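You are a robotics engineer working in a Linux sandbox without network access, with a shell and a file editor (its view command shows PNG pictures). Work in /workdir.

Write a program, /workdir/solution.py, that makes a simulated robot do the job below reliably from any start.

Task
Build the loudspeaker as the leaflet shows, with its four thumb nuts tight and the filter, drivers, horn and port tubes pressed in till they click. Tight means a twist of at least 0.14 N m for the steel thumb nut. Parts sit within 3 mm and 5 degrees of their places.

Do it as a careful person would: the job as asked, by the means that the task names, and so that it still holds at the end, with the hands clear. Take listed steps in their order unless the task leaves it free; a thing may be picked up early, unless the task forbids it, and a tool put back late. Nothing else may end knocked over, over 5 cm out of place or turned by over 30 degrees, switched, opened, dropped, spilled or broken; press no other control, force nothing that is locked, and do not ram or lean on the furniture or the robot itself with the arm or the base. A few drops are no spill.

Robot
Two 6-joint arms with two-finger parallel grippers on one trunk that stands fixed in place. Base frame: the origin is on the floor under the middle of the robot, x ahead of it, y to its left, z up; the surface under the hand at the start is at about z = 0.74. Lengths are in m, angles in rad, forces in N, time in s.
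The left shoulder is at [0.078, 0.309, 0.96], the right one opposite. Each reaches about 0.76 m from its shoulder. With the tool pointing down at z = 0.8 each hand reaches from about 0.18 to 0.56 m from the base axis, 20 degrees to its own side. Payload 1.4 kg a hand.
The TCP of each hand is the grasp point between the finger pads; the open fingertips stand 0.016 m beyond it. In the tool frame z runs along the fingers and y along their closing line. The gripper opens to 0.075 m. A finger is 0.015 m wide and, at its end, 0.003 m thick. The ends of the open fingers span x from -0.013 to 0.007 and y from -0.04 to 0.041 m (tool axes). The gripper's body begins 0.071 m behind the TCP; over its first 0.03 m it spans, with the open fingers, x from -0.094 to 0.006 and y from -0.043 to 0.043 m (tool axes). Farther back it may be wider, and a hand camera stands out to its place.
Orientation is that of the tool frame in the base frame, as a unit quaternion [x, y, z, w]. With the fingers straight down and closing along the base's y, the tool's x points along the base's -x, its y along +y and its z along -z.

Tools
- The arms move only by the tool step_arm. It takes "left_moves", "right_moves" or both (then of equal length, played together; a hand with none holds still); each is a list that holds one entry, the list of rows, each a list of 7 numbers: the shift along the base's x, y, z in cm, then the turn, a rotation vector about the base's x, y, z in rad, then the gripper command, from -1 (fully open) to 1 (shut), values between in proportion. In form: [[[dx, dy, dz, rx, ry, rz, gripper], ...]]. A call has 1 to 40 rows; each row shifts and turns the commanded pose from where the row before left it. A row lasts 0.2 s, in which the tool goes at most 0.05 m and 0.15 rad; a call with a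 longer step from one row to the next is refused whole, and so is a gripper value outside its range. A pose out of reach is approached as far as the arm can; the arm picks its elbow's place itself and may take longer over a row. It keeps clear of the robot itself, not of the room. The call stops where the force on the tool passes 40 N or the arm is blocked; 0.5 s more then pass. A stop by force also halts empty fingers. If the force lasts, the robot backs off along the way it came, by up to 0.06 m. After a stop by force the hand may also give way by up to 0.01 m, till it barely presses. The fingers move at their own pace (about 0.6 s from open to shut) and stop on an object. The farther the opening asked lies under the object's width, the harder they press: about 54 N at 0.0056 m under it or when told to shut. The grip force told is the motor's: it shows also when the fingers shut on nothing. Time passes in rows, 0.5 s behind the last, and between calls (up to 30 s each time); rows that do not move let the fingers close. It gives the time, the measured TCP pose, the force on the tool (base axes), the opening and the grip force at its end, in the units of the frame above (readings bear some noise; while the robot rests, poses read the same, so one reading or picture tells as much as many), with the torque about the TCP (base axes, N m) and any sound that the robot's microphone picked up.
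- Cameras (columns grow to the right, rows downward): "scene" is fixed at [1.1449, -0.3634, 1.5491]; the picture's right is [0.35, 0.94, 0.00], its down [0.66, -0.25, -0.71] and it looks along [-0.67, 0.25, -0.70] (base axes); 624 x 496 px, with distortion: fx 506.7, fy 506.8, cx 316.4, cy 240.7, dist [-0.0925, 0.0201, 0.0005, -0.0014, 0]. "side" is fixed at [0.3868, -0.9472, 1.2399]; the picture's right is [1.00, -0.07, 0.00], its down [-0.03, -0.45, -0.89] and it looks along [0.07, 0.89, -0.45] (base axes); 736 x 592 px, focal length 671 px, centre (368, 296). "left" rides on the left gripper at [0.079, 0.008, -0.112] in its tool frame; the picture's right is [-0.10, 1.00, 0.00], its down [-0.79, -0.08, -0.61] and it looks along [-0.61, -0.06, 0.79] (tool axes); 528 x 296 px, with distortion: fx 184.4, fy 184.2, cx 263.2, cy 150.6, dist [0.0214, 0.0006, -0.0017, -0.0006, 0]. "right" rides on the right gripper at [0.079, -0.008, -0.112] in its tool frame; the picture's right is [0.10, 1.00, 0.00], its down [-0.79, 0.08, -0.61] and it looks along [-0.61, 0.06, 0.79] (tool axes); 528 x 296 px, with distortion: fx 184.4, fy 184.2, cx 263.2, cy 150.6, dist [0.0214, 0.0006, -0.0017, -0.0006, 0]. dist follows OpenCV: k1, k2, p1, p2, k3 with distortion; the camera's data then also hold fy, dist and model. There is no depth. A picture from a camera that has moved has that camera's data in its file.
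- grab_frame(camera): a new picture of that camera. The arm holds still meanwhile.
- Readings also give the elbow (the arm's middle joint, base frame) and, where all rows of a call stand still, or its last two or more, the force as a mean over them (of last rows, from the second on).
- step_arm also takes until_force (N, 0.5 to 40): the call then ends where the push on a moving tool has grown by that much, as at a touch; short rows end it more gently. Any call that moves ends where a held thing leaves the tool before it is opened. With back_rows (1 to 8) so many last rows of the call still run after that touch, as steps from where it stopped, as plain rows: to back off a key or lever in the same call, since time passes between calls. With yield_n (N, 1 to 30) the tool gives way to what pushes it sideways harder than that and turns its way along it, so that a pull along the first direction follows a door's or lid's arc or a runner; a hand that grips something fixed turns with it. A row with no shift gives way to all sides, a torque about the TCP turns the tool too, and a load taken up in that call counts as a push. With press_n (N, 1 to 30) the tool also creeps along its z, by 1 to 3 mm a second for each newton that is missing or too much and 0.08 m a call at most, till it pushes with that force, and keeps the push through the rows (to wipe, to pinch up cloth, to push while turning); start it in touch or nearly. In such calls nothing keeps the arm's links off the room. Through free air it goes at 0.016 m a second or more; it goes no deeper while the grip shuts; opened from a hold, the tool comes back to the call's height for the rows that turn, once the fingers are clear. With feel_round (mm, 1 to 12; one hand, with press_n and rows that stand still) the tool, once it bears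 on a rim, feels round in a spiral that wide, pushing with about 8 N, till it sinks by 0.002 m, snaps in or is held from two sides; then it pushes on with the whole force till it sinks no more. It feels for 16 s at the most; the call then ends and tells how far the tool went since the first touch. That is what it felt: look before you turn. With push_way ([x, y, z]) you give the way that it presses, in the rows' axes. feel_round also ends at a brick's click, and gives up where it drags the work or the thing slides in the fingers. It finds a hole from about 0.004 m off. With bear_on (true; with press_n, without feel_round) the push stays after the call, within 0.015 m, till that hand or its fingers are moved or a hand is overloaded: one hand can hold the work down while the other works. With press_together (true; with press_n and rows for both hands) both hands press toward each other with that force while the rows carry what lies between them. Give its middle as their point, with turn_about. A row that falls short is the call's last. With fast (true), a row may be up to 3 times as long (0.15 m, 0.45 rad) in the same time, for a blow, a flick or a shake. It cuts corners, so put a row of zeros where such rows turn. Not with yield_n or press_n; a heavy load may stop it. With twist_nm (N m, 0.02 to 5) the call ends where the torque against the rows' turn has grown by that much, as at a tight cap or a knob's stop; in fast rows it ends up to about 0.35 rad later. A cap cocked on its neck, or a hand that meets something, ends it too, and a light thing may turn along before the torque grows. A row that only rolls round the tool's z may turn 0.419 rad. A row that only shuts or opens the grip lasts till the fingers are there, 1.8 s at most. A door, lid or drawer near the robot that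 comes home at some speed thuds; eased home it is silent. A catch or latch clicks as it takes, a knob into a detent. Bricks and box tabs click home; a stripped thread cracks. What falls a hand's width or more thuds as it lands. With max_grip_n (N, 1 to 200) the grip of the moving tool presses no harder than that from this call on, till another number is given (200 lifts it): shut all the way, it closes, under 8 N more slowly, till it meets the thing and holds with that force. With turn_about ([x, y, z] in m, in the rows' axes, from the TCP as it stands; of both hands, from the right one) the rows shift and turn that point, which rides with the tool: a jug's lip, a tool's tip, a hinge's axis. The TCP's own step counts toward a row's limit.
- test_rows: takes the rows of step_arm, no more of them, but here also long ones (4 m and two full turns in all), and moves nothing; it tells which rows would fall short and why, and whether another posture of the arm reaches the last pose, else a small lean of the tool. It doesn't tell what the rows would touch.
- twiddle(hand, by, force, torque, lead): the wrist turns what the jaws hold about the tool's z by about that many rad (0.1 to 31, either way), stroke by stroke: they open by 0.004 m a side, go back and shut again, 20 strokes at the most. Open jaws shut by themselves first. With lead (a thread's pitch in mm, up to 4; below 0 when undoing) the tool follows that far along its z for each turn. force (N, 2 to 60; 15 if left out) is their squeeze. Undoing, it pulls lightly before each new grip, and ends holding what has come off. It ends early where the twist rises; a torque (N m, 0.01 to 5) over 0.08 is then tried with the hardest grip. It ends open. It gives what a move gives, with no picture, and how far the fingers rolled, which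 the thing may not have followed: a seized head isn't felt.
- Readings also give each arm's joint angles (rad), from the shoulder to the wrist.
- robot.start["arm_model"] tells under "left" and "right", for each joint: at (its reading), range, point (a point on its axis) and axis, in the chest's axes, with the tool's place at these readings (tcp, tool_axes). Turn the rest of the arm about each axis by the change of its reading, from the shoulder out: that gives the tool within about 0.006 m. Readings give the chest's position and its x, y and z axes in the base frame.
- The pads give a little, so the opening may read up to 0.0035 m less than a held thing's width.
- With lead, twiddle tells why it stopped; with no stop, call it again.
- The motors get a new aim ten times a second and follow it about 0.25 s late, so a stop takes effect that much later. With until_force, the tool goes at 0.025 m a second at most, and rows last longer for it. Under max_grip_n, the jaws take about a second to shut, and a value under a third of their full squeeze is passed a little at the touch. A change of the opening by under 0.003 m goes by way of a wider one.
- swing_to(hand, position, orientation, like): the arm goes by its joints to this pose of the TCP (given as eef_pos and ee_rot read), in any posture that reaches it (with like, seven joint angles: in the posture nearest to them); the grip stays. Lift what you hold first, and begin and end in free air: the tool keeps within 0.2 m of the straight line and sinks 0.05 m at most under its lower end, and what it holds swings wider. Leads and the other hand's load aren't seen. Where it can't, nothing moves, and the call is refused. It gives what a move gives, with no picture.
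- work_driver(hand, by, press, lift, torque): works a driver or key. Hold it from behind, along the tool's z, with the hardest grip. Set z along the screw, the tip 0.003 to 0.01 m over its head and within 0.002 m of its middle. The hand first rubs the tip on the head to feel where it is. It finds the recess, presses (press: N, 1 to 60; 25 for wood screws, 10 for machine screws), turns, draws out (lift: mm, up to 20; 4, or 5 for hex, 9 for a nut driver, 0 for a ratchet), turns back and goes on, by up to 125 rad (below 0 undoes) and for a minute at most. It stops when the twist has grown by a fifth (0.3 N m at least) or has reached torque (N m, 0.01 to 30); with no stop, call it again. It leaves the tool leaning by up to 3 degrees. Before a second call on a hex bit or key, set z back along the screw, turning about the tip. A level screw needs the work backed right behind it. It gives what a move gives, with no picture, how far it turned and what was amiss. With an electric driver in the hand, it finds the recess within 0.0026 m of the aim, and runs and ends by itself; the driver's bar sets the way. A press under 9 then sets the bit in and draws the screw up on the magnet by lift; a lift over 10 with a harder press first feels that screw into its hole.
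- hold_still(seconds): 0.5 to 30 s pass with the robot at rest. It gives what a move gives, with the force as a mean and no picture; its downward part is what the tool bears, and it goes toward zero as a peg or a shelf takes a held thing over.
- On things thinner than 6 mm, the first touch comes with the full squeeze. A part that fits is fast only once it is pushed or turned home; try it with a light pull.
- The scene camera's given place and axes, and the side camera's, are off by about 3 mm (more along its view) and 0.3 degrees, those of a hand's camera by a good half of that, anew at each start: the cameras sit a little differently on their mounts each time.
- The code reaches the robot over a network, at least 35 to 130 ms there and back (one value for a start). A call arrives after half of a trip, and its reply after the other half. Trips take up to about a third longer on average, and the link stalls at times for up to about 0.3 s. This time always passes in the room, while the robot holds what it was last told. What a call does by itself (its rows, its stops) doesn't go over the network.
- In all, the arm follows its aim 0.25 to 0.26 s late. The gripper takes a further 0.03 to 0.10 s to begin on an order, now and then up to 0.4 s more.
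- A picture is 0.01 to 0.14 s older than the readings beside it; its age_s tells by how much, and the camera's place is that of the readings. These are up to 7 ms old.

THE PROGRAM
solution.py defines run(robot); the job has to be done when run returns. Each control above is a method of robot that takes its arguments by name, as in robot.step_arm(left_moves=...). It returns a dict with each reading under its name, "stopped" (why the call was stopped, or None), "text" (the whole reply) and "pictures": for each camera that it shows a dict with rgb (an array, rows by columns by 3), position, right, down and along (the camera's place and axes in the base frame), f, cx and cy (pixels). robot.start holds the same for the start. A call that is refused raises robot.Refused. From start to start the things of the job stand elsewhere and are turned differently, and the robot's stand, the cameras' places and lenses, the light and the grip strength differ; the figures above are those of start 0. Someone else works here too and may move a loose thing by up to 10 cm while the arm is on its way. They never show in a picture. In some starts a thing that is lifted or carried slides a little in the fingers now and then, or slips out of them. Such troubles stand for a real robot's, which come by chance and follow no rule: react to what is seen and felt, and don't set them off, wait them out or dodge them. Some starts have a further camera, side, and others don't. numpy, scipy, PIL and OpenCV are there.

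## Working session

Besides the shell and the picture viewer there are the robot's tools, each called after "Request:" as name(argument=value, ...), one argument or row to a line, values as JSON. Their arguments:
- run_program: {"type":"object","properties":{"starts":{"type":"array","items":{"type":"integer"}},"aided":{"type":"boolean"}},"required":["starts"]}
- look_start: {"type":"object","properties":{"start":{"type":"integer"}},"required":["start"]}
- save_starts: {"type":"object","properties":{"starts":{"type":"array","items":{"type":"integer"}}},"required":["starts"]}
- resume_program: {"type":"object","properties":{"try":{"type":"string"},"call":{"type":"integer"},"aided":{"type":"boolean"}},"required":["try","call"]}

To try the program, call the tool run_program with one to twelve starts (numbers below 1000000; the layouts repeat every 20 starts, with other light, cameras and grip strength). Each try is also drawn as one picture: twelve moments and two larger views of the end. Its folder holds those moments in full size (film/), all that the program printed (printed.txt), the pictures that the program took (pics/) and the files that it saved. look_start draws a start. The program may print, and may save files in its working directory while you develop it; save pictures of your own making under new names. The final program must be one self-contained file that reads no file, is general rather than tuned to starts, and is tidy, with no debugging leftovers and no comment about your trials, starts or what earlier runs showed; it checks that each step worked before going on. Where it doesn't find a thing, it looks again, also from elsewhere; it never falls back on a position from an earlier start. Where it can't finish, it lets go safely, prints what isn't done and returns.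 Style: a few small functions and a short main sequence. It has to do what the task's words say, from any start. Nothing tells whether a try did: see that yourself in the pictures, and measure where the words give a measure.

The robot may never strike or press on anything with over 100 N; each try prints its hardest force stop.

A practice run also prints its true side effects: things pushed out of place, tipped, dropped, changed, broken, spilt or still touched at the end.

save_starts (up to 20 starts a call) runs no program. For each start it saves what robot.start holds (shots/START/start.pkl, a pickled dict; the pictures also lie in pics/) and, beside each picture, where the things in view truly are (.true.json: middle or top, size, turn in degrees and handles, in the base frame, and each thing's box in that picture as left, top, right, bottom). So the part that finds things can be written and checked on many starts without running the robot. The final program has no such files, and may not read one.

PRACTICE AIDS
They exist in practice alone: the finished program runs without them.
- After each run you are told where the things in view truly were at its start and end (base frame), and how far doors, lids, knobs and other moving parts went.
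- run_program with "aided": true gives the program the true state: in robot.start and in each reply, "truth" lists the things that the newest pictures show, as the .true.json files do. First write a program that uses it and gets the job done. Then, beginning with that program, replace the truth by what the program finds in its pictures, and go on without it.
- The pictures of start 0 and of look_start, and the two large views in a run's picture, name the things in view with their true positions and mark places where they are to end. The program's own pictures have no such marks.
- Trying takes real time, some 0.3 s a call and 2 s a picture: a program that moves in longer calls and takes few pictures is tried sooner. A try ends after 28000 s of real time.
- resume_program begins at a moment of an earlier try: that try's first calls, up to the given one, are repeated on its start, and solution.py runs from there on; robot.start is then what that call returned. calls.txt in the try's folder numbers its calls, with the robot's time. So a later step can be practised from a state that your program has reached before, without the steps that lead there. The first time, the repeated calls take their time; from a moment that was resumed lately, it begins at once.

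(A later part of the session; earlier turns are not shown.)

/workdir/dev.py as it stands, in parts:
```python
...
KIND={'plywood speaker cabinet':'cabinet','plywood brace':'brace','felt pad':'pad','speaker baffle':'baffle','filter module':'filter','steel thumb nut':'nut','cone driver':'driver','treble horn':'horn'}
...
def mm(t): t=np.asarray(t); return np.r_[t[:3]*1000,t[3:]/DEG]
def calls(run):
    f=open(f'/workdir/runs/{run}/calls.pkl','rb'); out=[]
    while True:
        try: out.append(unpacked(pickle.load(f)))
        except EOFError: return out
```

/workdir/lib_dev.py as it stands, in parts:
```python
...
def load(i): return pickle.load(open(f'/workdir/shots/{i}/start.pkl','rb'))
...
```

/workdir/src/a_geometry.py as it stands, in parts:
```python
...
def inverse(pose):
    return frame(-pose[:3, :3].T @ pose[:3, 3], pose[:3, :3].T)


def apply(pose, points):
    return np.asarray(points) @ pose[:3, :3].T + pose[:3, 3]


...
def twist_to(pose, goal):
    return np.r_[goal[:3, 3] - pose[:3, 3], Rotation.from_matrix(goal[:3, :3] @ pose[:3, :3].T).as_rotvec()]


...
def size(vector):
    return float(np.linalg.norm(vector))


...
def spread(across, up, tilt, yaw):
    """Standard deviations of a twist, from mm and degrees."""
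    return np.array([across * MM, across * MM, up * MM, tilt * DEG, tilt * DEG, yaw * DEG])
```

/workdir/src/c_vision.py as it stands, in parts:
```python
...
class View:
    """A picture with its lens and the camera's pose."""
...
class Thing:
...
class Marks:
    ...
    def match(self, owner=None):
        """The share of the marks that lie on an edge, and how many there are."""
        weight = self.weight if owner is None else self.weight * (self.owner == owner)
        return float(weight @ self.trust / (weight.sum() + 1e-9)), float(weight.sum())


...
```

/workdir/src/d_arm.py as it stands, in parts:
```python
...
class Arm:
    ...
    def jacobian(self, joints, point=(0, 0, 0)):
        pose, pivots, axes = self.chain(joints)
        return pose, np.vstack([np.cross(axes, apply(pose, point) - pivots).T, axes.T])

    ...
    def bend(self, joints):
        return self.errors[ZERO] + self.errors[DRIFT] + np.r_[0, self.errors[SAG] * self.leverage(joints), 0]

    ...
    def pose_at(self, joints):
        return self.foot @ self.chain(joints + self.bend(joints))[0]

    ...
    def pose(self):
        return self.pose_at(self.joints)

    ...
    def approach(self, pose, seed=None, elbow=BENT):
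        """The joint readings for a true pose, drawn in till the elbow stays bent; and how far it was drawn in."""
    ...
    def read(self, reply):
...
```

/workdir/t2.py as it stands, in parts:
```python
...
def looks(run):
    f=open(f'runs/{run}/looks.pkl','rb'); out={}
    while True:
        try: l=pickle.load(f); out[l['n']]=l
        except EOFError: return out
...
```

```bash
cd /workdir && tail -n +281 runs/018_start51/log.txt | grep -v "^    #" | cut -c1-200 | head -90; for s in 50 53 56 58 59 60 65; do echo == $s; grep -A20 SURVEY runs/018_start$s/log.txt | grep -E "SURVEY|tray|brace|filter " | head -6 | cut -c1-100; done
```

```text
  #344 let go at [0.0 -2.2 -1.0] T[-0.1 0.2 0.0 0.0 1.0] w5.3 F[7.2 2.7 3.4] Mz-0.03
  #347 look r 0.80/974  [-0.2 -0.5 0.3 -0.1 0.0 -0.0] bra 0.71/106
#347 t=572 SET brace seen [0.5 -1.7 1.5 -0.6] T[-0.1 0.2 0.0 0.0 0.0] 
== checkpoint 3 at call 347 t=572.6
#347 t=572 TAKE pad right worth 0.88 lean 12 drop 0 [482.1 -370.7 748.1]
  #349 look r 0.75/591  [0.0 0.2 1.5 0.2 -0.3 0.1] pad 0.85/167
  #351 look r 0.77/513  [-0.7 0.2 0.2 -0.0 0.0 0.1] pad 0.84/155
  #354 taken [-0.4 -0.5 0.1] w48.9 F[-0.1 0.6 0.6] Mz0.00 tilt 0
  #358 look r 0.83/454  [0.4 -1.4 0.6 -0.3 -0.1 0.1] 
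  #358 held 0.71/126 [0.9 -0.4 -0.3 -0.1 0.1 -0.0] vs grasp [0.9 -0.3 0.1]
  #360 lined [-0.2 0.1 27.3] cab [-182.1 -45.1 48.0] T[-181.0 -45.5 47.0 6.0 1.0]
  #361 let go at [-182.5 -45.6 21.6] T[-182.0 -45.6 21.0 6.0 1.0] w48.9 F[0.2 0.2 0.7] Mz0.04
  #364 look r 0.83/753  [-0.2 -0.7 -0.1 -0.2 -0.1 -0.1] pad 0.79/166
#364 t=606 TAKE pad right worth 0.68 lean 34 drop 0 [376.5 -1.0 773.1]
  #366 look r 0.83/679  [0.2 -1.6 0.1 -0.2 -0.0 -0.0] pad 0.80/138
  #368 look r 0.79/548  [0.1 -0.3 0.4 -0.0 0.0 0.1] pad 0.74/119
  #371 taken [-1.3 -0.9 -0.1] w49.1 F[0.9 0.4 -0.6] Mz-0.02 tilt 1
  #374 look r 0.28/537 BAD(u0.83) [-0.6 -1.0 1.2 0.0 0.2 -0.1] cab 0.26/247 baf 0.24/186 lef 0.29/16 dri 0.41/53
  #376 look r 0.73/581  [-0.7 -0.4 2.9 -0.2 -0.6 1.0] cab 0.75/280
  #376 held 0.73/89 [-0.9 -0.1 -0.8 0.1 -0.1 0.0] vs grasp [-0.9 -0.8 -0.1]
  #378 look r 0.72/246  [0.3 -0.1 -2.0 0.0 0.2 0.4] cab 0.72/246
  #378 lined [-0.3 -0.6 3.8] cab [-0.3 -0.6 3.8] T[0.7 0.5 3.0 -1.0 0.0]
  #380 look r 0.73/194  [0.7 -1.4 -0.1 -0.1 -0.0 -0.1] 
  #384 let go at [-0.5 -1.1 0.9] T[0.7 0.5 0.0 0.0 1.0] w49.0 F[-1.9 -0.6 1.3] Mz-0.02
  #387 look r 0.32/755 BAD(u0.82) [-2.1 0.5 0.9 -0.3 0.3 0.1] cab 0.33/356 baf 0.33/217 lef 0.35/25 dri 0.28/18 dri 0.33/18 pad 0.18/68
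  #389 look r 0.76/768  [-2.6 -1.7 -0.4 -0.5 0.3 0.6] pad 0.82/47
#389 t=639 SET pad seen [-0.5 1.0 -0.2 0.5] T[0.6 1.5 0.0 0.0 0.0] 
== checkpoint 4 at call 389 t=639.2
#389 t=639 TAKE pad right worth 0.84 lean 12 drop 0 [557.9 -371.4 747.7]
  #392 look r 0.72/445  [-0.1 0.8 1.0 0.1 -0.0 0.0] pad 0.81/170
  #395 look r 0.75/421  [-0.1 -0.5 0.4 0.0 -0.0 -0.1] pad 0.86/156
  #396 taken [-1.1 -0.6 -0.3] w49.1 F[-3.2 0.3 0.4] Mz-0.04 tilt 0
  #399 look r 0.78/495  [0.7 -0.2 -0.3 -0.2 -0.0 0.3] cab 0.74/242
  #399 held 0.76/125 [0.0 -0.3 -0.6 0.2 0.3 0.0] vs grasp [0.0 -0.6 0.3]
  #401 look r 0.82/294  [0.5 0.5 1.1 -0.1 -0.0 0.2] cab 0.77/168
  #402 lined [0.3 1.1 3.8] cab [0.3 1.1 3.8] T[0.3 -0.4 4.0 0.0 1.0]
  #404 look r 0.80/264  [0.2 0.3 0.3 -0.1 -0.0 0.1] 
  #404 let go at [-0.1 -0.0 -0.0] T[0.3 -0.4 0.0 0.0 1.0] w49.1 F[-0.9 -0.1 0.9] Mz0.01
  #407 look r 0.80/785  [-0.3 0.5 -0.1 -0.1 0.1 -0.0] pad 0.88/163
#407 t=673 SET pad seen [-0.5 -0.1 -0.2 -0.4] T[-0.7 -0.5 0.0 -1.0 0.0] 
== checkpoint 5 at call 407 t=673.2
#407 t=673 TAKE baffle right worth 0.90 lean 12 drop 0 [378.6 -79.4 763.9]
  #409 look r 0.86/495  [0.4 -1.7 1.0 -0.3 -0.1 -0.1] baf 0.89/193
  #411 look r 0.85/366  [-0.3 -0.8 0.1 -0.1 0.1 -0.0] baf 0.88/160
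  #412 taken [-0.8 0.3 -0.0] w60.2 F[1.1 0.0 1.0] Mz-0.01 tilt 0
  #415 look r 0.67/11  [-0.0 0.4 0.3 0.1 -0.0 0.1] cab 0.00/0
  #417 look r 0.69/12  [0.0 0.0 -0.0 0.0 -0.0 -0.0] cab 0.00/0
  #419 look r 0.68/16  [0.1 -0.2 -0.1 -0.0 -0.0 -0.1] cab 0.00/0
PRINT Trying again: the cabinet is not where it was.
#420 t=691 TROUBLE dev.Trouble: the cabinet is not where it was < sight < line_up < set_in < move_part < fit_part
  #422 look r 0.43/112 BAD(u0.83) [-0.6 -0.5 -0.6 -0.1 0.2 -0.0] lef 0.25/34 por 0.39/51
  #422 held 0.87/146 [0.1 -0.3 2.7 0.2 -0.2 0.0] vs grasp [0.1 2.7 -0.2]
  #424 lined [-2.1 -1.9 24.0] cab [-174.5 -20.1 -30.4] T[-173.8 -21.2 -33.0 6.0 1.0]
  #425 let go at [-172.3 -17.2 -51.6] T[-172.1 -18.1 -51.0 7.0 0.0] w60.2 F[0.5 0.8 -1.2] Mz0.00
  #428 look r 0.76/333  [-0.1 0.0 0.7 -0.1 -0.0 0.0] baf 0.88/215
  #430 look r 0.71/235  [-0.4 -0.4 0.1 -0.1 0.1 -0.0] 
  #432 look r 0.68/374  [-0.1 -0.2 0.2 0.1 0.1 -0.3] lef 0.33/50 rig 0.41/53
  guess 0.81 [551.4 -79.4 740.0]
#432 t=709 FOUND cabinet [551.4 -79.4 740.0] was [551.7 -78.9 740.0] true [554.0 -75.0 740.0 0.0]
  #434 look r 0.81/729  [-0.1 -0.2 0.2 -0.1 -0.0 -0.0] 
  #436 look r 0.79/935  [0.2 -0.5 0.2 -0.1 -0.0 -0.1] 
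  guess 0.85 [378.9 -80.3 764.0]
#436 t=717 FOUND baffle [378.9 -80.3 764.0] was [378.4 -78.9 763.8] true [381.0 -78.0 764.0 0.0]
#436 t=717 TAKE baffle right worth 0.90 lean 12 drop 0 [378.9 -80.3 764.0]
  #438 look r 0.86/482  [0.2 -1.0 0.3 -0.2 -0.0 -0.1] baf 0.88/192
  #440 look r 0.85/370  [-0.2 0.3 0.3 0.0 0.0 0.1] baf 0.89/161
  #441 taken [0.2 0.9 0.1] w60.3 F[-0.2 0.3 1.8] Mz0.04 tilt 0
  #444 look r 0.66/9  [0.1 0.0 0.2 0.0 -0.0 -0.0] cab 0.00/0
  #446 look r 0.68/10  [-0.1 0.4 0.2 0.1 0.0 0.1] cab 0.00/0
  #448 look r 0.75/17  [0.0 -0.0 -0.0 -0.0 -0.0 -0.0] cab 0.00/0
PRINT Trying again: the cabinet is not where it was.
#449 t=738 TROUBLE dev.Trouble: the cabinet is not where it was < sight < line_up < set_in < move_part < fit_part
  #451 look r 0.42/110 BAD(u0.85) [-0.3 0.3 -0.2 -0.1 0.1 0.2] lef 0.27/34 por 0.35/50
  #451 held 0.87/141 [-0.1 -0.3 -0.3 0.3 -0.0 -0.2] vs grasp [-0.1 -0.3 -0.0]
  #452 lined [-0.9 -0.8 24.3] cab [-173.0 -20.2 -29.8] T[-172.9 -20.1 -31.0 7.0 0.0]
  #453 let go at [-172.4 -19.1 -52.2] T[-172.0 -19.1 -52.0 7.0 0.0] w60.3 F[-0.4 -0.8 -1.3] Mz0.02
  #456 look r 0.76/329  [0.0 0.1 -0.0 -0.1 -0.0 0.0] baf 0.88/214
  #459 look r 0.71/229  [-0.1 -0.1 0.3 -0.1 -0.0 -0.0] 
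  #461 look r 0.66/368  [0.1 -0.3 -0.0 0.0 0.1 -0.3] lef 0.34/49 rig 0.33/53
  guess 0.81 [551.3 -79.3 740.0]
#461 t=757 FOUND cabinet [551.3 -79.3 740.0] was [552.3 -79.3 739.9] true [554.0 -75.0 740.0 0.0]
  #463 look r 0.82/729  [-0.2 -0.2 0.2 -0.1 0.0 -0.0] 
  #465 look r 0.79/934  [0.2 -0.5 0.1 -0.1 -0.0 -0.1] 
  guess 0.85 [378.8 -81.0 764.0]
#465 t=765 FOUND baffle [378.8 -81.0 764.0] was [378.2 -79.5 763.5] true [381.0 -79.0 764.0 0.0]
#465 t=765 TAKE baffle right worth 0.90 lean 12 drop 0 [378.8 -81.0 764.0]
  #467 look r 0.86/497  [0.1 -0.2 0.5 -0.1 -0.1 0.1] baf 0.89/203
  #469 look r 0.84/369  [0.2 -1.2 0.5 -0.2 -0.0 -0.2] baf 0.88/159
  #470 taken [-0.6 -0.7 -0.1] w59.9 F[2.2 1.0 2.4] Mz0.03 tilt 0
  #473 look r 0.62/9  [-0.1 0.0 -0.1 -0.0 0.0 0.0] cab 0.00/0
== 50
#27 t=35 SURVEY
    left tray 0.79 [563.6 236.4 740.0 2.2] 
    right tray 0.72 [535.9 -406.3 740.0 -1.1] 
    filter 0.86 [520.6 -471.2 748.0 -1.0] [0.6 -3.2 0.0]
    brace 0.80 [621.0 -410.2 748.0 -1.6] [3.0 -5.2 0.0]
    brace 0.68 [665.8 -410.0 748.0 -0.6] [0.8 -5.0 0.0]
== 53
#27 t=36 SURVEY
    left tray 0.76 [534.4 249.4 740.0 0.4] 
    right tray 0.64 [542.7 -404.3 740.0 0.3] 
    filter 0.77 [524.5 -469.9 748.0 0.5] [-0.5 -0.9 0.0]
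    brace 0.75 [621.8 -405.9 748.0 0.2] [-1.2 -0.9 -0.0]
    brace 0.55 [667.2 -405.5 748.0 2.0] [-2.8 -0.5 -0.0]
== 56
#31 t=51 SURVEY
    left tray 0.78 [529.1 242.0 740.0 0.7] 
    right tray 0.67 [546.7 -402.1 740.0 0.3] 
    filter 0.84 [527.8 -468.5 748.0 0.2] [2.8 0.5 0.0]
    brace 0.76 [626.2 -403.1 748.0 0.3] [3.2 1.9 -0.0]
    brace 0.60 [671.4 -402.1 748.0 1.1] [1.4 2.9 -0.0]
== 58
#27 t=36 SURVEY
    left tray 0.80 [535.3 251.4 740.0 0.3] 
    right tray 0.68 [542.6 -402.9 740.0 0.2] 
    filter 0.82 [524.0 -469.1 748.0 0.3] [-1.0 -0.1 0.0]
    brace 0.79 [622.0 -404.8 748.0 0.3] [-1.0 0.2 -0.0]
    brace 0.59 [667.0 -403.8 748.0 1.4] [-3.0 1.2 -0.0]
== 59
#27 t=34 SURVEY
    left tray 0.77 [526.5 249.3 740.0 0.5] 
    right tray 0.69 [531.5 -405.2 740.0 0.3] 
    filter 0.83 [517.7 -471.3 748.0 0.2] [-7.3 -2.3 0.0]
    brace 0.77 [615.4 -406.4 748.0 -0.0] [-7.6 -1.4 0.0]
    brace 0.58 [660.7 -405.8 748.0 1.0] [-9.3 -0.8 0.0]
== 60
#27 t=36 SURVEY
    left tray 0.75 [546.5 248.9 740.0 -0.3] 
    right tray 0.69 [546.6 -404.4 740.0 -0.4] 
    filter 0.85 [528.2 -469.1 748.0 0.0] [3.2 -0.1 0.0]
    brace 0.79 [626.2 -406.3 748.0 -0.7] [3.2 -1.3 -0.0]
    brace 0.60 [671.4 -406.2 748.0 0.5] [1.4 -1.2 -0.0]
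== 65
#27 t=36 SURVEY
    left tray 0.79 [525.0 244.0 740.0 0.2] 
    right tray 0.64 [533.8 -405.4 740.0 -0.3] 
    filter 0.85 [520.1 -471.7 748.0 -0.4] [-4.9 -2.7 0.0]
    brace 0.77 [617.7 -407.4 748.0 -0.0] [-5.3 -2.4 -0.0]
    brace 0.57 [662.5 -406.8 748.0 1.1] [-7.5 -1.8 0.0]
```

```bash
cd /workdir && ls runs/018_start51 runs/018_start51/pics | head -40; cat ov.py; cat replay.py | head -50; python3 ov.py 018_start51 19 21 23 25
```

```text
runs/018_start51:
calls.pkl
calls.txt
ck_0.pkl
ck_1.pkl
ck_2.pkl
ck_3.pkl
ck_4.pkl
ck_5.pkl
film
film.png
log.txt
looks.pkl
ov
pics
printed.txt
solution.py

runs/018_start51/pics:
000_left.json
000_left.png
000_right.json
000_right.png
000_scene.json
000_scene.png
000_side.json
000_side.png
001_scene.json
001_scene.png
005_left.json
005_left.png
007_left.json
007_left.png
009_left.json
009_left.png
012_left.json
012_left.png
014_left.json
014_left.png
016_left.json
import sys,glob
from lib_dev import *
run=sys.argv[1]; fs=[sorted(glob.glob(f'runs/{run}/ov/{int(n):04d}*'))[0] for n in sys.argv[2:]]
ims=[lab(np.array(Image.open(f)),f.split('/')[-1]) for f in fs]
g=grid(ims,2 if len(ims)<=6 else 3)
k=min(1,1600/g.shape[1]); save('a',cv2.resize(g,None,fx=k,fy=k,interpolation=cv2.INTER_AREA))
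from dev import *
class Replay:
    Refused=RuntimeError
    def __init__(s,run): s.C=calls(run); s.start=s.C[0][2]; s.n=0; s.truth=s.start.get('truth')
    def __getattr__(s,name):
        def call(**k):
            s.n+=1; n,kk,r=s.C[s.n]; assert n==name,(n,name,s.n); return r
        return call
def surveyed(s,seed=0):
    r=Replay(f'017_start{s}'); b=Bench(r); T=truth_things(r.truth); rng=np.random.default_rng(s+seed)
    cab=Thing('cabinet',nudged([t for t in T if t.name=='cabinet'][0].pose,rng.normal(size=6)*spread(4,0,0,.3)),cabinet_shape()); b.put(cab,spread(5,.2,.05,.6))
    for a in b.arms: b.park(a)
    r.grab_frame(); V=[]
    for a in b.arms:
        k=np.sign(a.pivots[0,1])
        for x,y,z,yaw,lean in ((.38,.15,.96,-20,22),(.42,.33,.95,-5,28),(.48,.40,.92,-15,30),(.5,.25,.92,20,28),(.38,.33,.9,0,12)):
            a.travel(grip_pose((x,-.075+y*k,z),yaw*k*DEG,lean*DEG)); v=a.snap(); a.find_fingers(v); b.look(a,v); v.cab=cab.pose; V.append(v)
        b.park(a)
    return b,V,T
```

```bash
cd /workdir && awk '/checkpoint 3/,0' runs/018_start59/log.txt | cut -c1-260 | head -70
```

```text
== checkpoint 3 at call 135 t=211.8
#135 t=211 TAKE pad right worth 0.88 lean 12 drop 0 [478.5 -369.2 748.2]
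  #137 look r 0.75/561  [0.7 -1.5 0.2 0.2 0.1 -0.2] pad 0.85/167
  #139 look r 0.76/500  [-0.1 1.2 0.5 0.1 0.0 0.1] pad 0.83/155
  #140 taken [-0.2 1.1 -0.1] w48.8 F[-1.8 1.3 -0.2] Mz-0.02 tilt 0
  #144 look r 0.82/440  [0.5 -1.2 -0.0 -0.1 -0.0 -0.1] 
  #144 held 0.76/125 [-0.1 -0.2 -1.1 0.0 -0.1 0.1] vs grasp [-0.1 -1.1 -0.1]
  #146 lined [0.5 -0.0 25.5] cab [-184.4 -53.4 46.4] T[-184.3 -52.9 46.0 5.0 0.0]
  #147 let go at [-184.9 -52.5 22.0] T[-185.4 -52.0 21.0 5.0 0.0] w48.8 F[0.7 -0.3 1.6] Mz0.00
  #150 look r 0.81/744  [-0.1 -0.2 -0.1 -0.1 -0.1 -0.0] pad 0.76/165
#150 t=242 TAKE pad left worth 0.66 lean 37 drop 0 [372.4 -2.3 773.2]
  #153 look l 0.80/794  [2.1 0.4 -1.1 0.1 -0.1 -0.1] pad 0.78/144
  #155 look l 0.79/657  [0.5 -0.8 -0.0 0.1 0.2 -0.0] pad 0.67/123
  #158 taken [-0.6 0.3 -0.0] w48.7 F[1.3 0.2 0.7] Mz0.01 tilt 0
  #161 look l 0.43/590 BAD(u0.79) [-12.9 -0.8 3.5 2.7 1.9 0.8] cab 0.38/262
  #162 t=266.6 step_arm {} stopped=stopped in row 2 (left hand): the force on the tool passed its limit at 40 N (the readings are from after the stop); the commanded pose is now the measured one | stops so far: 1, the hardest at 40 N | stopped in row 2 (left h
  #163 t=267.6 step_arm {} stopped=stopped in row 2 (left hand): the force on the tool passed its limit at 40 N (the readings are from after the stop); the commanded pose is now the measured one | stops so far: 2, the hardest at 40 N | stopped in row 2 (left h
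PRINT Trying again: the left arm could not go on: stopped in row 2 (left hand): the force on the tool passed its limit at 40 N (the readings are from after the stop); the commanded pose is now the measured one.
#163 t=267 TROUBLE dev.Trouble: the left arm could not go on: stopped in row 2 (left hand): the force on the tool passed its limit at 40 N (the readings are from after the stop); the commanded pose is now the measured one < follow < lift < sight < line_up < se
  #164 t=272.2 step_arm {} stopped=None | stops so far: 2, the hardest at 40 N
  #165 look l 0.78/630  [2.8 -3.4 4.3 -0.2 -0.9 -0.1] 
  #165 held 0.69/102 [0.2 0.2 0.9 0.2 -0.7 0.1] vs grasp [0.2 0.9 -0.7]
  #166 t=273.8 step_arm {} stopped=None | stops so far: 2, the hardest at 40 N
  #167 t=274.8 step_arm {} stopped=None | stops so far: 2, the hardest at 40 N
  #167 lined [1.5 -1.2 22.8] cab [-187.4 -52.5 44.2] T[-190.8 -47.4 38.0 5.0 2.0]
  #168 t=276.5 step_arm {} stopped=None | stops so far: 2, the hardest at 40 N
  #168 let go at [-183.9 -54.7 24.6] T[-186.6 -50.0 21.0 5.0 0.0] w48.7 F[-1.1 -0.5 3.5] Mz0.02
  #169 t=277.5 step_arm {'max_grip_n': 200} stopped=None | stops so far: 2, the hardest at 40 N
  #170 t=279.2 step_arm {} stopped=None | stops so far: 2, the hardest at 40 N
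  STRAY pad [-4.4 4.3 1.2]
  #171 look l 0.77/830  [-1.1 0.9 -1.9 0.2 0.3 0.1] pad 0.64/143
  #172 t=280.9 step_arm {} stopped=None | stops so far: 2, the hardest at 40 N
  #173 t=284.3 step_arm {} stopped=None | stops so far: 2, the hardest at 40 N
  #174 look l 0.78/1525  [-0.0 0.4 -0.1 -0.1 -0.1 -0.1] 
  #175 t=287.4 step_arm {} stopped=None | stops so far: 2, the hardest at 40 N
  #176 look l 0.78/787  [-0.2 -0.5 0.1 -0.0 -0.0 -0.1] 
  guess 0.79 [367.8 0.8 772.8]
#176 t=287 FOUND pad [367.8 0.8 772.8] was [369.3 7.5 773.5] true [380.0 3.0 773.0 0.0]
#176 t=287 TAKE pad left worth 0.66 lean 37 drop 0 [367.8 0.8 772.8]
  #177 t=291.4 step_arm {} stopped=None | stops so far: 2, the hardest at 40 N
  #178 look l 0.78/797  [-0.1 -0.5 -0.1 -0.0 -0.1 -0.1] pad 0.78/147
  #179 t=293.1 step_arm {} stopped=None | stops so far: 2, the hardest at 40 N
  #180 look l 0.80/667  [-0.1 -0.2 0.1 0.1 0.2 0.1] pad 0.73/123
  #181 t=295.0 step_arm {'max_grip_n': 200} stopped=None | stops so far: 2, the hardest at 40 N
  #181 taken [-0.6 1.0 -0.4] w48.2 F[1.4 -1.1 2.1] Mz0.00 tilt 0
  #182 t=296.8 step_arm {} stopped=None | stops so far: 2, the hardest at 40 N
  #183 t=301.4 step_arm {} stopped=None | stops so far: 2, the hardest at 40 N
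  #184 look l 0.43/570 BAD(u0.79) [-7.5 -1.7 7.8 1.8 0.8 0.9] cab 0.38/237
  #185 t=302.6 step_arm {} stopped=None | stops so far: 2, the hardest at 40 N
  #186 look l 0.40/562 BAD(u0.79) [-9.2 -3.3 5.8 2.0 1.0 0.7] cab 0.31/234
  #187 t=304.1 step_arm {} stopped=stopped in row 2 (left hand): the force on the tool passed its limit at 40 N (the readings are from after the stop); the commanded pose is now the measured one | stops so far: 3, the hardest at 40 N | stopped in row 2 (left h
  #188 t=305.3 step_arm {} stopped=None | stops so far: 3, the hardest at 40 N
  #189 look l 0.47/577 BAD(u0.79) [-2.2 -0.2 -0.6 0.3 0.4 0.0] cab 0.46/247
  #190 t=307.0 step_arm {} stopped=stopped in row 2 (left hand): the force on the tool passed its limit at 40 N (the readings are from after the stop); the commanded pose is now the measured one | stops so far: 4, the hardest at 40 N | stopped in row 2 (left h
  #191 t=307.9 step_arm {} stopped=None | stops so far: 4, the hardest at 40 N
PRINT Trying again: the cabinet is not where it was.
#191 t=307 TROUBLE dev.Trouble: the cabinet is not where it was < sight < line_up < set_in < move_part < fit_part
  #192 t=312.4 step_arm {} stopped=None | stops so far: 4, the hardest at 40 N
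  #193 look l 0.50/224 BAD(u0.79) [0.6 2.9 -8.9 0.5 0.5 -0.6] pad 0.41/36
  #193 held 0.71/99 [-0.3 0.1 0.0 0.1 -0.3 0.3] vs grasp [-0.3 0.0 -0.3]
  #194 t=313.7 step_arm {} stopped=None | stops so far: 4, the hardest at 40 N
  #195 t=314.7 step_arm {} stopped=None | stops so far: 4, the hardest at 40 N
  #195 lined [1.3 -1.0 24.3] cab [-190.1 -49.6 45.9] T[-190.7 -48.4 45.0 6.0 0.0]
  #196 t=316.4 step_arm {} stopped=None | stops so far: 4, the hardest at 40 N
  #196 let go at [-188.1 -50.8 21.7] T[-187.6 -50.1 21.0 6.0 0.0] w48.2 F[-0.4 0.6 1.5] Mz-0.05
  #197 t=317.4 step_arm {'max_grip_n': 200} stopped=None | stops so far: 4, the hardest at 40 N
  #198 t=319.2 step_arm {} stopped=None | stops so far: 4, the hardest at 40 N
  #199 look l 0.73/450  [-0.1 0.5 -0.2 0.0 -0.0 0.1] rig 0.39/44 pad 0.27/35 pad 0.80/140
  #200 t=320.6 step_arm {} stopped=None | stops so far: 4, the hardest at 40 N
  #201 t=325.2 step_arm {} stopped=None | stops so far: 4, the hardest at 40 N
```

View /workdir/v/a.png

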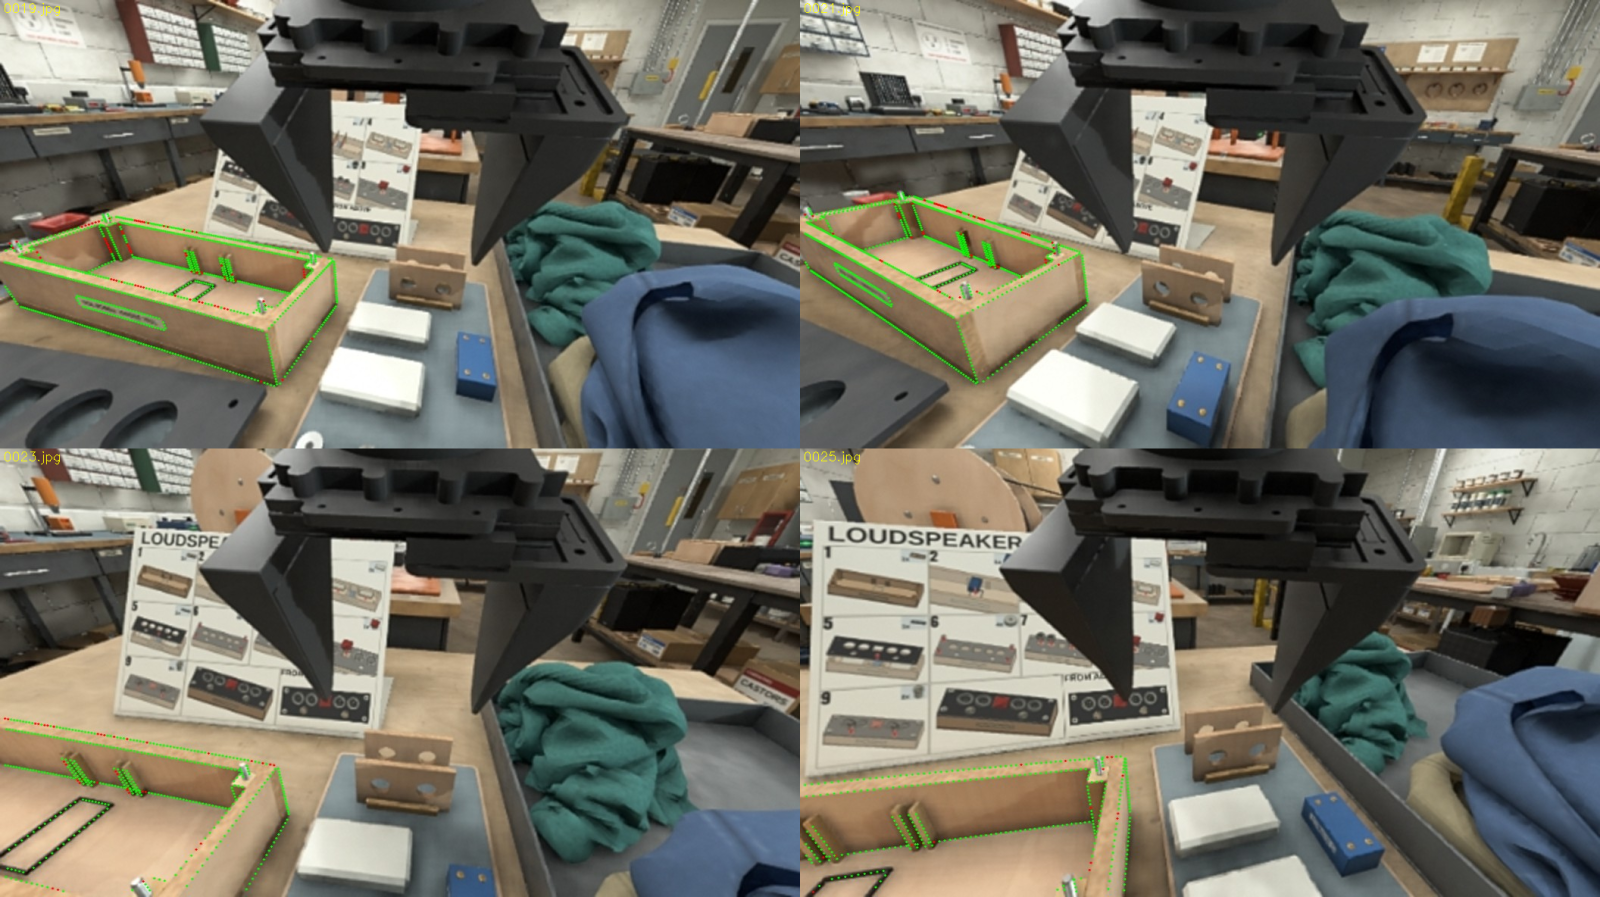

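```bash
cd /workdir && python3 - <<'E'
from dev import *
C=calls('018_start59')
np.set_printoptions(precision=3)
for n in list(range(158,166))+list(range(182,192)):
    name,k,r=C[n]
    if name=='step_arm':
        rows=np.array(k['left_moves'][0])
        print(n,len(rows),'sum',rows[:,:6].sum(0),'q',np.array(r['left_joint angles'])[JOINTS],'F',r['left_contact_force'],'M',r['left_moment'],r['left_eef_pos'],bool(r['stopped']))
print(C[162][2]['text'][-900:])
E
```

```text
158 1 sum [0. 0. 0. 0. 0. 0.] q [ 0.641  0.525  1.972  0.131  1.058 -0.881] F [1.3, 0.2, 0.7] M [-0.01, 0.02, 0.01] [0.3806, -0.0042, 0.8093] False
159 6 sum [-0.063 -0.007  2.489  0.001  0.001 -0.   ] q [ 0.642  0.471  1.948  0.211  1.058 -0.881] F [0.3, -0.4, -0.9] M [-0.02, -0.04, -0.04] [0.3791, -0.0037, 0.8318] False
160 20 sum [19.285  4.17   2.3    0.031 -0.011 -0.078] q [ 0.365  1.161  0.412  1.168  0.923 -1.272] F [-6.6, 0.9, 6.2] M [0.37, 0.28, 0.1] [0.5835, 0.0283, 0.9065] False
162 2 sum [-0.443 -0.521  1.233 -0.002 -0.004 -0.001] q [ 0.368  1.166  0.51   1.171  0.913 -1.274] F [-8.1, 2.8, -3.9] M [0.03, 0.1, 0.02] [0.5652, 0.0321, 0.8724] True
163 2 sum [ 0.538 -0.13  -0.038  0.027 -0.031 -0.004] q [ 0.37   1.178  0.534  1.18   0.932 -1.285] F [0.6, 0.5, -2.6] M [-0.03, 0.09, -0.03] [0.5586, 0.0365, 0.8573] True
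164 20 sum [-17.932  -4.044  -2.807  -0.021  -0.024   0.093] q [ 0.644  0.459  1.923  0.225  1.082 -0.885] F [0.7, -0.4, 2.8] M [0.09, 0.07, 0.01] [0.3874, -0.0063, 0.8421] False
182 6 sum [ 0.102 -0.129  3.125 -0.006 -0.007 -0.   ] q [ 0.637  0.454  1.974  0.197  1.058 -0.857] F [0.4, 0.8, -2.1] M [-0.02, -0.06, 0.01] [0.3763, 0.0006, 0.8323] False
183 20 sum [19.367  3.639  2.274  0.039 -0.02  -0.108] q [ 0.368  1.155  0.452  1.161  0.923 -1.276] F [-9.6, 2.9, 4.3] M [0.25, 0.23, 0.03] [0.5783, 0.0289, 0.8969] False
185 2 sum [-0.356 -0.542  1.356 -0.003 -0.007 -0.001] q [ 0.374  1.155  0.452  1.155  0.923 -1.278] F [-26.7, 10.2, -1.7] M [0.27, 0.31, -0.04] [0.5782, 0.0252, 0.8974] False
187 2 sum [-0.208 -0.041  0.56   0.002  0.     0.001] q [ 0.374  1.187  0.541  1.187  0.923 -1.276] F [10.9, -3.3, -0.8] M [0.08, 0.09, 0.0] [0.5533, 0.0348, 0.8508] True
188 3 sum [ 1.758 -0.807  4.347 -0.026 -0.119 -0.003] q [ 0.38   1.14   0.49   1.169  0.946 -1.278] F [-13.5, 4.1, -3.8] M [-0.02, -0.02, 0.04] [0.5698, 0.0287, 0.8908] False
190 2 sum [-0.246 -0.004 -0.208  0.005  0.018  0.004] q [ 0.382  1.15   0.51   1.197  0.946 -1.274] F [13.1, -4.4, 0.3] M [0.0, 0.11, 0.0] [0.5596, 0.0313, 0.8782] True
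191 2 sum [ 0.965 -0.092  1.404 -0.02  -0.043  0.001] q [ 0.377  1.129  0.504  1.175  0.946 -1.276] F [-15.7, 5.2, -5.3] M [0.01, -0.04, 0.01] [0.5678, 0.0307, 0.8926] False
]
left_contact_force: [-8.1, 2.8, -3.9]
left_moment: [0.03, 0.1, 0.02]
left_gripper_width: 0.0487
left_grip_force: 57.1
left_joint angles: [0.368, 1.166, 0.0, 0.51, 1.171, 0.913, -1.274]
left_elbow: [0.3056, 0.2073, 1.0649]
right_eef_pos: [0.3148, -0.4192, 0.937]
right_ee_rot: [0.256, 0.967, 0.003, 0.005]
right_contact_force: [0.7, 0.0, -0.5]
right_moment: [-0.01, -0.01, -0.01]
right_gripper_width: 0.054
right_grip_force: 0.1
right_joint angles: [-0.452, 0.208, 0.0, 1.766, 1.159, 1.564, 0.065]
right_elbow: [0.1261, -0.3325, 1.2173]
left joints allow a turn about the tool's z of: [0.698, 0.0]
chest position: [0.0001, 0.0001, 0.9601]
chest axes: [[1.0, 0.0, 0.0], [0.0, 1.0, 0.0], [0.0, 0.0, 1.0]]
stops so far: 1, the hardest at 40 N
stopped in row 2 (left hand): the force on the tool passed its limit at 40 N (the readings are from after the stop); the commanded pose is now the measured one
```

```bash
cd /workdir && python3 ov.py 018_start59 161 184 186 189
```

```text
(no output)
```

View /workdir/v/a.png

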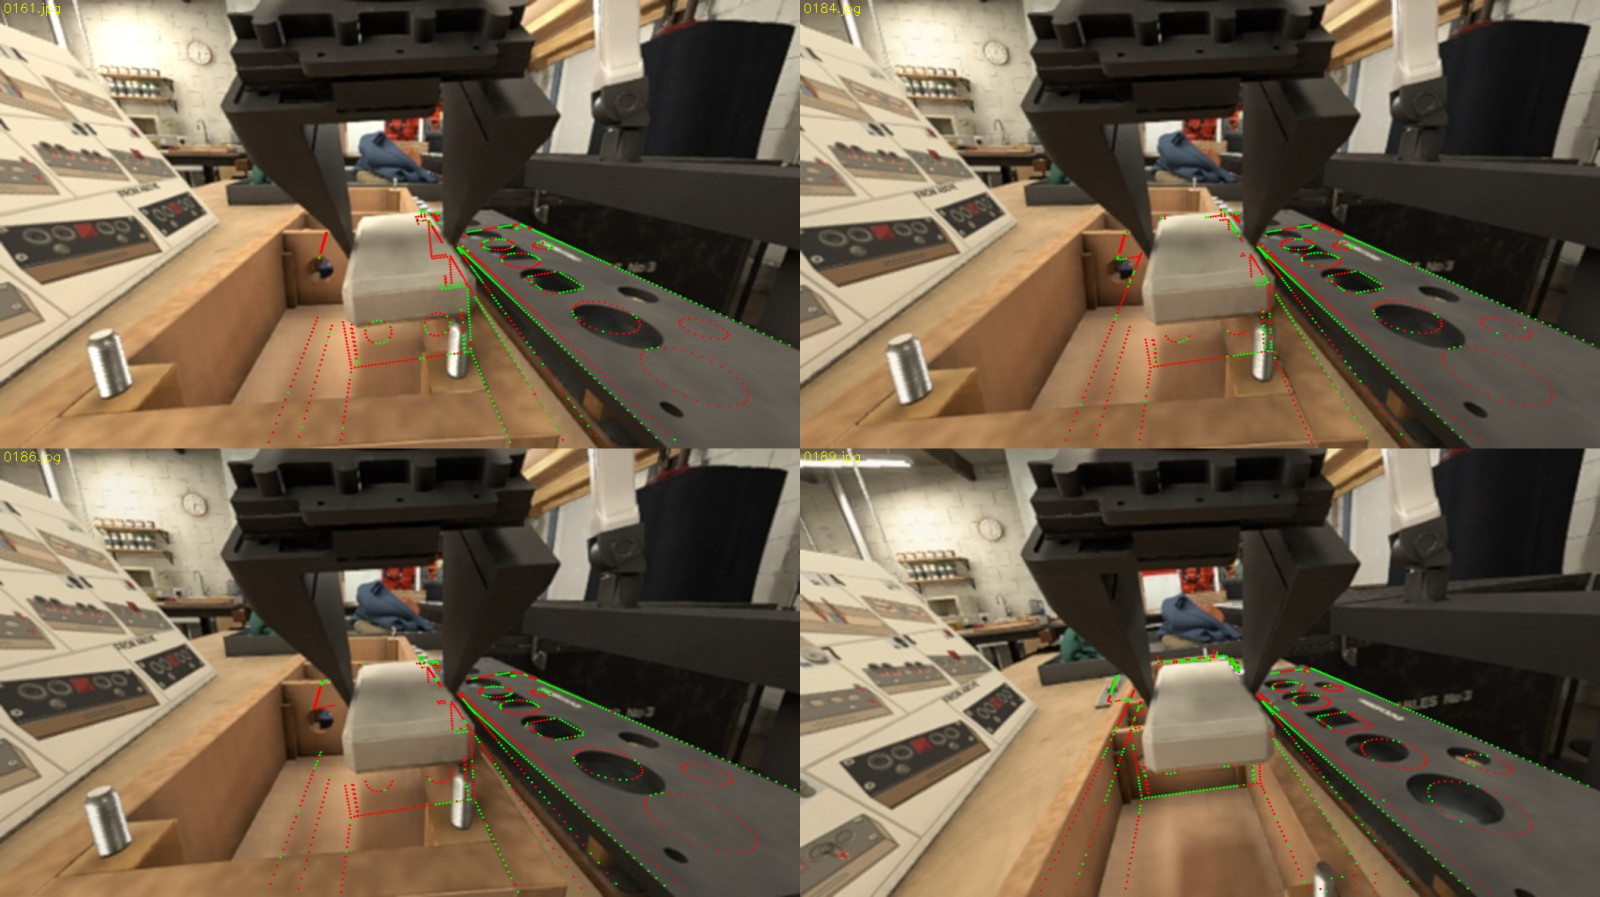

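```bash
cd /workdir && cat > lag.py <<'E'
from dev import *
import sys
run,side,name=sys.argv[1:4]; a,b=map(int,sys.argv[4:6])
C=calls(run)
np.set_printoptions(precision=3,suppress=True)
for n in range(a,b):
    nm,k,r=C[n]
    if 'clock' not in r: print(n,nm,list(r)[:6]); continue
    p=np.array(r[side+'_eef_pos']); R=Rotation.from_quat(r[side+'_ee_rot']).as_matrix()
    T=[t for t in r.get('truth') or [] if KIND.get(t['name'])==name]
    t=min(T,key=lambda t:size(np.array(t['centre'])-p)) if T else None
    rows=np.array(k[side+'_moves'][0]) if side+'_moves' in k else np.zeros((0,7))
    print(n,nm[:4],'t',r['clock'],len(rows),'q',np.array(r[side+'_joint angles'])[JOINTS],'F',np.array(r[side+'_contact_force']).round(0),'true-read',t and ((np.array(t['centre'])-p)*1000).round(0),t and (t['yaw'],t['tilt']),'STOP' if r['stopped'] else '','OOR' if 'out of reach' in r['text'] else '')
E
python3 lag.py 018_start59 left pad 158 168;  python3 lag.py 018_start59 left pad 181 197; python3 lag.py 018_start51 right pad 371 385
```

```text
158 step t 258.4 1 q [ 0.641  0.525  1.972  0.131  1.058 -0.881] F [1. 0. 1.] true-read [  2.   5. -26.] (90.0, 0)  
159 step t 260.1 6 q [ 0.642  0.471  1.948  0.211  1.058 -0.881] F [ 0. -0. -1.] true-read [  3.   6. -27.] (90.0, 0)  
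160 step t 264.9 20 q [ 0.365  1.161  0.412  1.168  0.923 -1.272] F [-7.  1.  6.] true-read [-45.  14. -80.] (85.0, 5)  
161 grab_frame ['stopped', 'text', 'taken', 'truth', 'pictures']
162 step t 266.6 2 q [ 0.368  1.166  0.51   1.171  0.913 -1.274] F [-8.  3. -4.] true-read [-27.  10. -45.] (85.0, 5) STOP 
163 step t 267.6 2 q [ 0.37   1.178  0.534  1.18   0.932 -1.285] F [ 1.  0. -3.] true-read [-19.   8. -30.] (85.0, 3) STOP 
164 step t 272.2 20 q [ 0.644  0.459  1.923  0.225  1.082 -0.885] F [ 1. -0.  3.] true-read [  3.   5. -26.] (90.0, 2)  
165 grab_frame ['stopped', 'text', 'taken', 'truth', 'pictures']
166 step t 273.8 3 q [ 0.644  0.469  1.95   0.232  1.068 -0.871] F [ 0. -1.  1.] true-read [  1.   5. -25.] (90.0, 1)  
167 step t 274.8 2 q [ 0.639  0.478  1.948  0.229  1.061 -0.874] F [-2.  1.  0.] true-read [  1.   5. -25.] (90.0, 2)  
181 step t 295.0 1 q [ 0.635  0.51   2.005  0.103  1.058 -0.857] F [ 1. -1.  2.] true-read [  2.   3. -26.] (91.0, 0)  
182 step t 296.8 6 q [ 0.637  0.454  1.974  0.197  1.058 -0.857] F [ 0.  1. -2.] true-read [  3.   4. -26.] (91.0, 0)  
183 step t 301.4 20 q [ 0.368  1.155  0.452  1.161  0.923 -1.276] F [-10.   3.   4.] true-read [-39.  11. -70.] (85.0, 4)  
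184 grab_frame ['stopped', 'text', 'taken', 'truth', 'pictures']
185 step t 302.6 2 q [ 0.374  1.155  0.452  1.155  0.923 -1.278] F [-27.  10.  -2.] true-read [-40.  15. -70.] (85.0, 4)  
186 grab_frame ['stopped', 'text', 'taken', 'truth', 'pictures']
187 step t 304.1 2 q [ 0.374  1.187  0.541  1.187  0.923 -1.276] F [11. -3. -1.] true-read [-11.   3. -19.] (85.0, 2) STOP 
188 step t 305.3 3 q [ 0.38   1.14   0.49   1.169  0.946 -1.278] F [-14.   4.  -4.] true-read [-16.   6. -31.] (84.0, 2)  
189 grab_frame ['stopped', 'text', 'taken', 'truth', 'pictures']
190 step t 307.0 2 q [ 0.382  1.15   0.51   1.197  0.946 -1.274] F [13. -4.  0.] true-read [-14.   6. -24.] (84.0, 0) STOP 
191 step t 307.9 2 q [ 0.377  1.129  0.504  1.175  0.946 -1.276] F [-16.   5.  -5.] true-read [-17.   4. -30.] (84.0, 2)  
192 step t 312.4 19 q [ 0.641  0.433  1.946  0.197  1.073 -0.859] F [ 2. -1.  2.] true-read [ 11.   1. -20.] (91.0, 4)  
193 grab_frame ['stopped', 'text', 'taken', 'truth', 'pictures']
194 step t 313.7 2 q [ 0.646  0.443  1.976  0.206  1.079 -0.846] F [0. 0. 0.] true-read [  4.   5. -26.] (92.0, 1)  
195 step t 314.7 2 q [ 0.639  0.449  1.976  0.199  1.066 -0.859] F [-1.  1.  0.] true-read [  2.   4. -27.] (91.0, 0)  
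196 step t 316.4 6 q [ 0.639  0.508  2.005  0.101  1.07  -0.85 ] F [-0.  1.  2.] true-read [  3.   3. -26.] (91.0, 0)  
371 step t 616.1 1 q [ 0.6    0.525  1.955  0.236  1.047 -0.874] F [ 1.  0. -1.] true-read [  3.  19. -23.] (90.0, 1)  
372 step t 617.9 6 q [ 0.599  0.466  1.93   0.321  1.047 -0.873] F [-0. -0. -2.] true-read [  3.  20. -23.] (90.0, 1)  
373 step t 622.6 20 q [ 0.457  1.21   0.445  1.052  1.03  -0.925] F [-10.  -5.   0.] true-read [-25.   9. -64.] (85.0, 5)  
374 grab_frame ['stopped', 'text', 'taken', 'truth', 'pictures']
375 step t 624.3 2 q [ 0.457  1.22   0.447  1.086  1.03  -0.923] F [8. 4. 0.] true-read [ -2.  20. -20.] (85.0, 1)  
376 grab_frame ['stopped', 'text', 'taken', 'truth', 'pictures']
377 step t 627.1 8 q [ 0.454  1.262  0.648  0.829  1.031 -0.913] F [ 1.  1. -0.] true-read [ -1.  22. -24.] (84.0, 0)  
378 grab_frame ['stopped', 'text', 'taken', 'truth', 'pictures']
379 step t 628.6 2 q [ 0.459  1.269  0.644  0.822  1.037 -0.92 ] F [5. 2. 2.] true-read [  1.  20. -24.] (84.0, 1)  
380 grab_frame ['stopped', 'text', 'taken', 'truth', 'pictures']
381 step t 630.0 2 q [ 0.464  1.248  0.661  0.827  1.037 -0.913] F [6. 2. 0.] true-read [  1.  19. -25.] (84.0, 1)  
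382 step t 631.3 3 q [ 0.464  1.253  0.672  0.81   1.033 -0.918] F [ 1. -0.  0.] true-read [  1.  20. -24.] (84.0, 1)  
383 step t 632.3 2 q [ 0.459  1.246  0.651  0.838  1.033 -0.927] F [-3. -1. -1.] true-read [ -1.  22. -24.] (85.0, 1)  
384 step t 633.6 3 q [ 0.456  1.255  0.675  0.812  1.03  -0.929] F [-2. -1.  1.] true-read [ -0.  22. -24.] (85.0, 1)  
```

```bash
cd /workdir && cat > t.py <<'E'
from dev import *
import sys
np.set_printoptions(precision=3,suppress=True)
def go(run,ck,side,ns):
    C=calls(run); n0,b=pickle.load(open(f'runs/{run}/ck_{ck}.pkl','rb')); a=b.left if side=='left' else b.right
    L=[]; f=open(f'runs/{run}/looks.pkl','rb')
    try:
        while 1: L.append(pickle.load(f))
    except EOFError: pass
    for n in ns:
        l=[x for x in L if x['n']==n][0]; r=C[n-1][2]; a.read(r)
        T=[t for t in C[n][2]['truth'] if KIND.get(t['name'])=='pad']
        held=a.pose@l['hold']; t=min(T,key=lambda t:size(np.array(t['centre'])-held[:3,3]))
        cabT=[t for t in C[n][2]['truth'] if KIND.get(t['name'])=='cabinet'][0]
        off=b.cabinet.pose[:3,3]-np.r_[cabT['centre'][:2],.74]
        gap=np.array(t['centre'])+off-apply(held,(0,0,.01))
        v=View(C[n][2]['pictures'][side]); v.clear[203:,100:430]=0
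        best=None
        for tilt in (-5,0,5):
            _,J=a.jacobian(a.joints,apply(l['hold'],(0,0,.01))); ax=J[3:,2]
            dq=np.linalg.lstsq(J,np.r_[gap,ax*tilt*DEG],rcond=None)[0]
            v.pose=a.pose_at(a.joints+dq)@a.camera
            th=[copy(t) for t in b.things if t.name in('cabinet','baffle')]
            m=fit(v,th,np.diag(np.r_[spread(8,8,3,3),np.tile(spread(.1,.1,.01,.01),len(th))]**2),(9,7,4,2.5),[Thing('pad',v.pose@inverse(a.camera)@l['hold'])])
            if best is None or m.match()[0]>best[0]: best=m.match()[0],v.pose
        tool=best[1]@inverse(a.camera); q,_=a.approach(tool,a.joints+.05,0.1)
        print(run,n,'match %.2f'%best[0],'gap',mm(twist_to(a.pose,tool)).round(1),'q read',a.joints,'dq',q-a.joints, 'bend',a.bend(a.joints))
go('018_start59',3,'left',[161,184,186,189,193])
go('018_start51',3,'right',[374,376,387,389])
E
python3 t.py
```

```text
018_start59 161 match 0.49 gap [-615.7  233.8 -181.2   -0.8   -6.4    1.8] q read [ 0.367  1.161  0.412  1.168  0.924 -1.272] dq [-0.021 -1.749  3.746 -2.084  0.027 -0.001] bend [-0.005  0.015  0.01   0.077  0.012  0.052]
018_start59 184 match 0.43 gap [-239.1   65.2  -92.5    1.9   -4.     3.7] q read [ 0.369  1.156  0.452  1.161  0.924 -1.275] dq [ 0.126 -0.892  1.999 -1.252  0.121  0.188] bend [-0.005  0.015  0.01   0.076  0.012  0.052]
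018_start59 186 match 0.43 gap [-231.3   68.  -100.2    1.5   -5.5    3.2] q read [ 0.375  1.156  0.452  1.154  0.925 -1.278] dq [ 0.111 -0.853  1.999 -1.301  0.118  0.158] bend [-0.005  0.015  0.01   0.076  0.012  0.052]
018_start59 189 match 0.51 gap [-28.7  10.6  -5.3  -1.   -1.7   1.5] q read [ 0.381  1.141  0.491  1.169  0.948 -1.277] dq [ 0.001 -0.297  0.592 -0.347  0.001  0.033] bend [-0.005  0.015  0.01   0.076  0.012  0.052]
018_start59 193 match 0.76 gap [12.2 -5.4  9.2 -1.  -1.6  0.1] q read [ 0.642  0.434  1.946  0.196  1.075 -0.858] dq [-0.006  0.005 -0.038  0.003 -0.    -0.006] bend [-0.005  0.011  0.01   0.077  0.011  0.052]
018_start51 374 match 0.34 gap [-301.8 -148.6  -81.6    2.3   -3.3    0.3] q read [ 0.458  1.211  0.445  1.052  1.029 -0.925] dq [-0.003 -1.136  2.344 -1.267 -0.013 -0.004] bend [ 0.005 -0.001 -0.001  0.063  0.05   0.001]
018_start51 376 match 0.79 gap [-4.9 -3.7  2.6  0.1 -1.2  0. ] q read [ 0.458  1.221  0.447  1.086  1.029 -0.923] dq [ 0.    -0.123  0.234 -0.129  0.007 -0.003] bend [ 0.005 -0.001 -0.001  0.063  0.05   0.001]
018_start51 387 match 0.40 gap [-24.8 -12.6 -77.5  -4.1   3.4   0.8] q read [ 0.458  1.247  0.396  1.142  1.034 -0.925] dq [ 0.01  -0.063  0.417 -0.261  0.035 -0.014] bend [ 0.005 -0.001 -0.001  0.063  0.05   0.001]
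018_start51 389 match 0.44 gap [-38.1 -17.6 -63.9  -0.7   4.5   0.2] q read [ 0.458  1.224  0.485  1.13   1.032 -0.923] dq [-0.006 -0.139  0.53  -0.312 -0.025 -0.004] bend [ 0.005 -0.001 -0.001  0.062  0.05   0.001]
```

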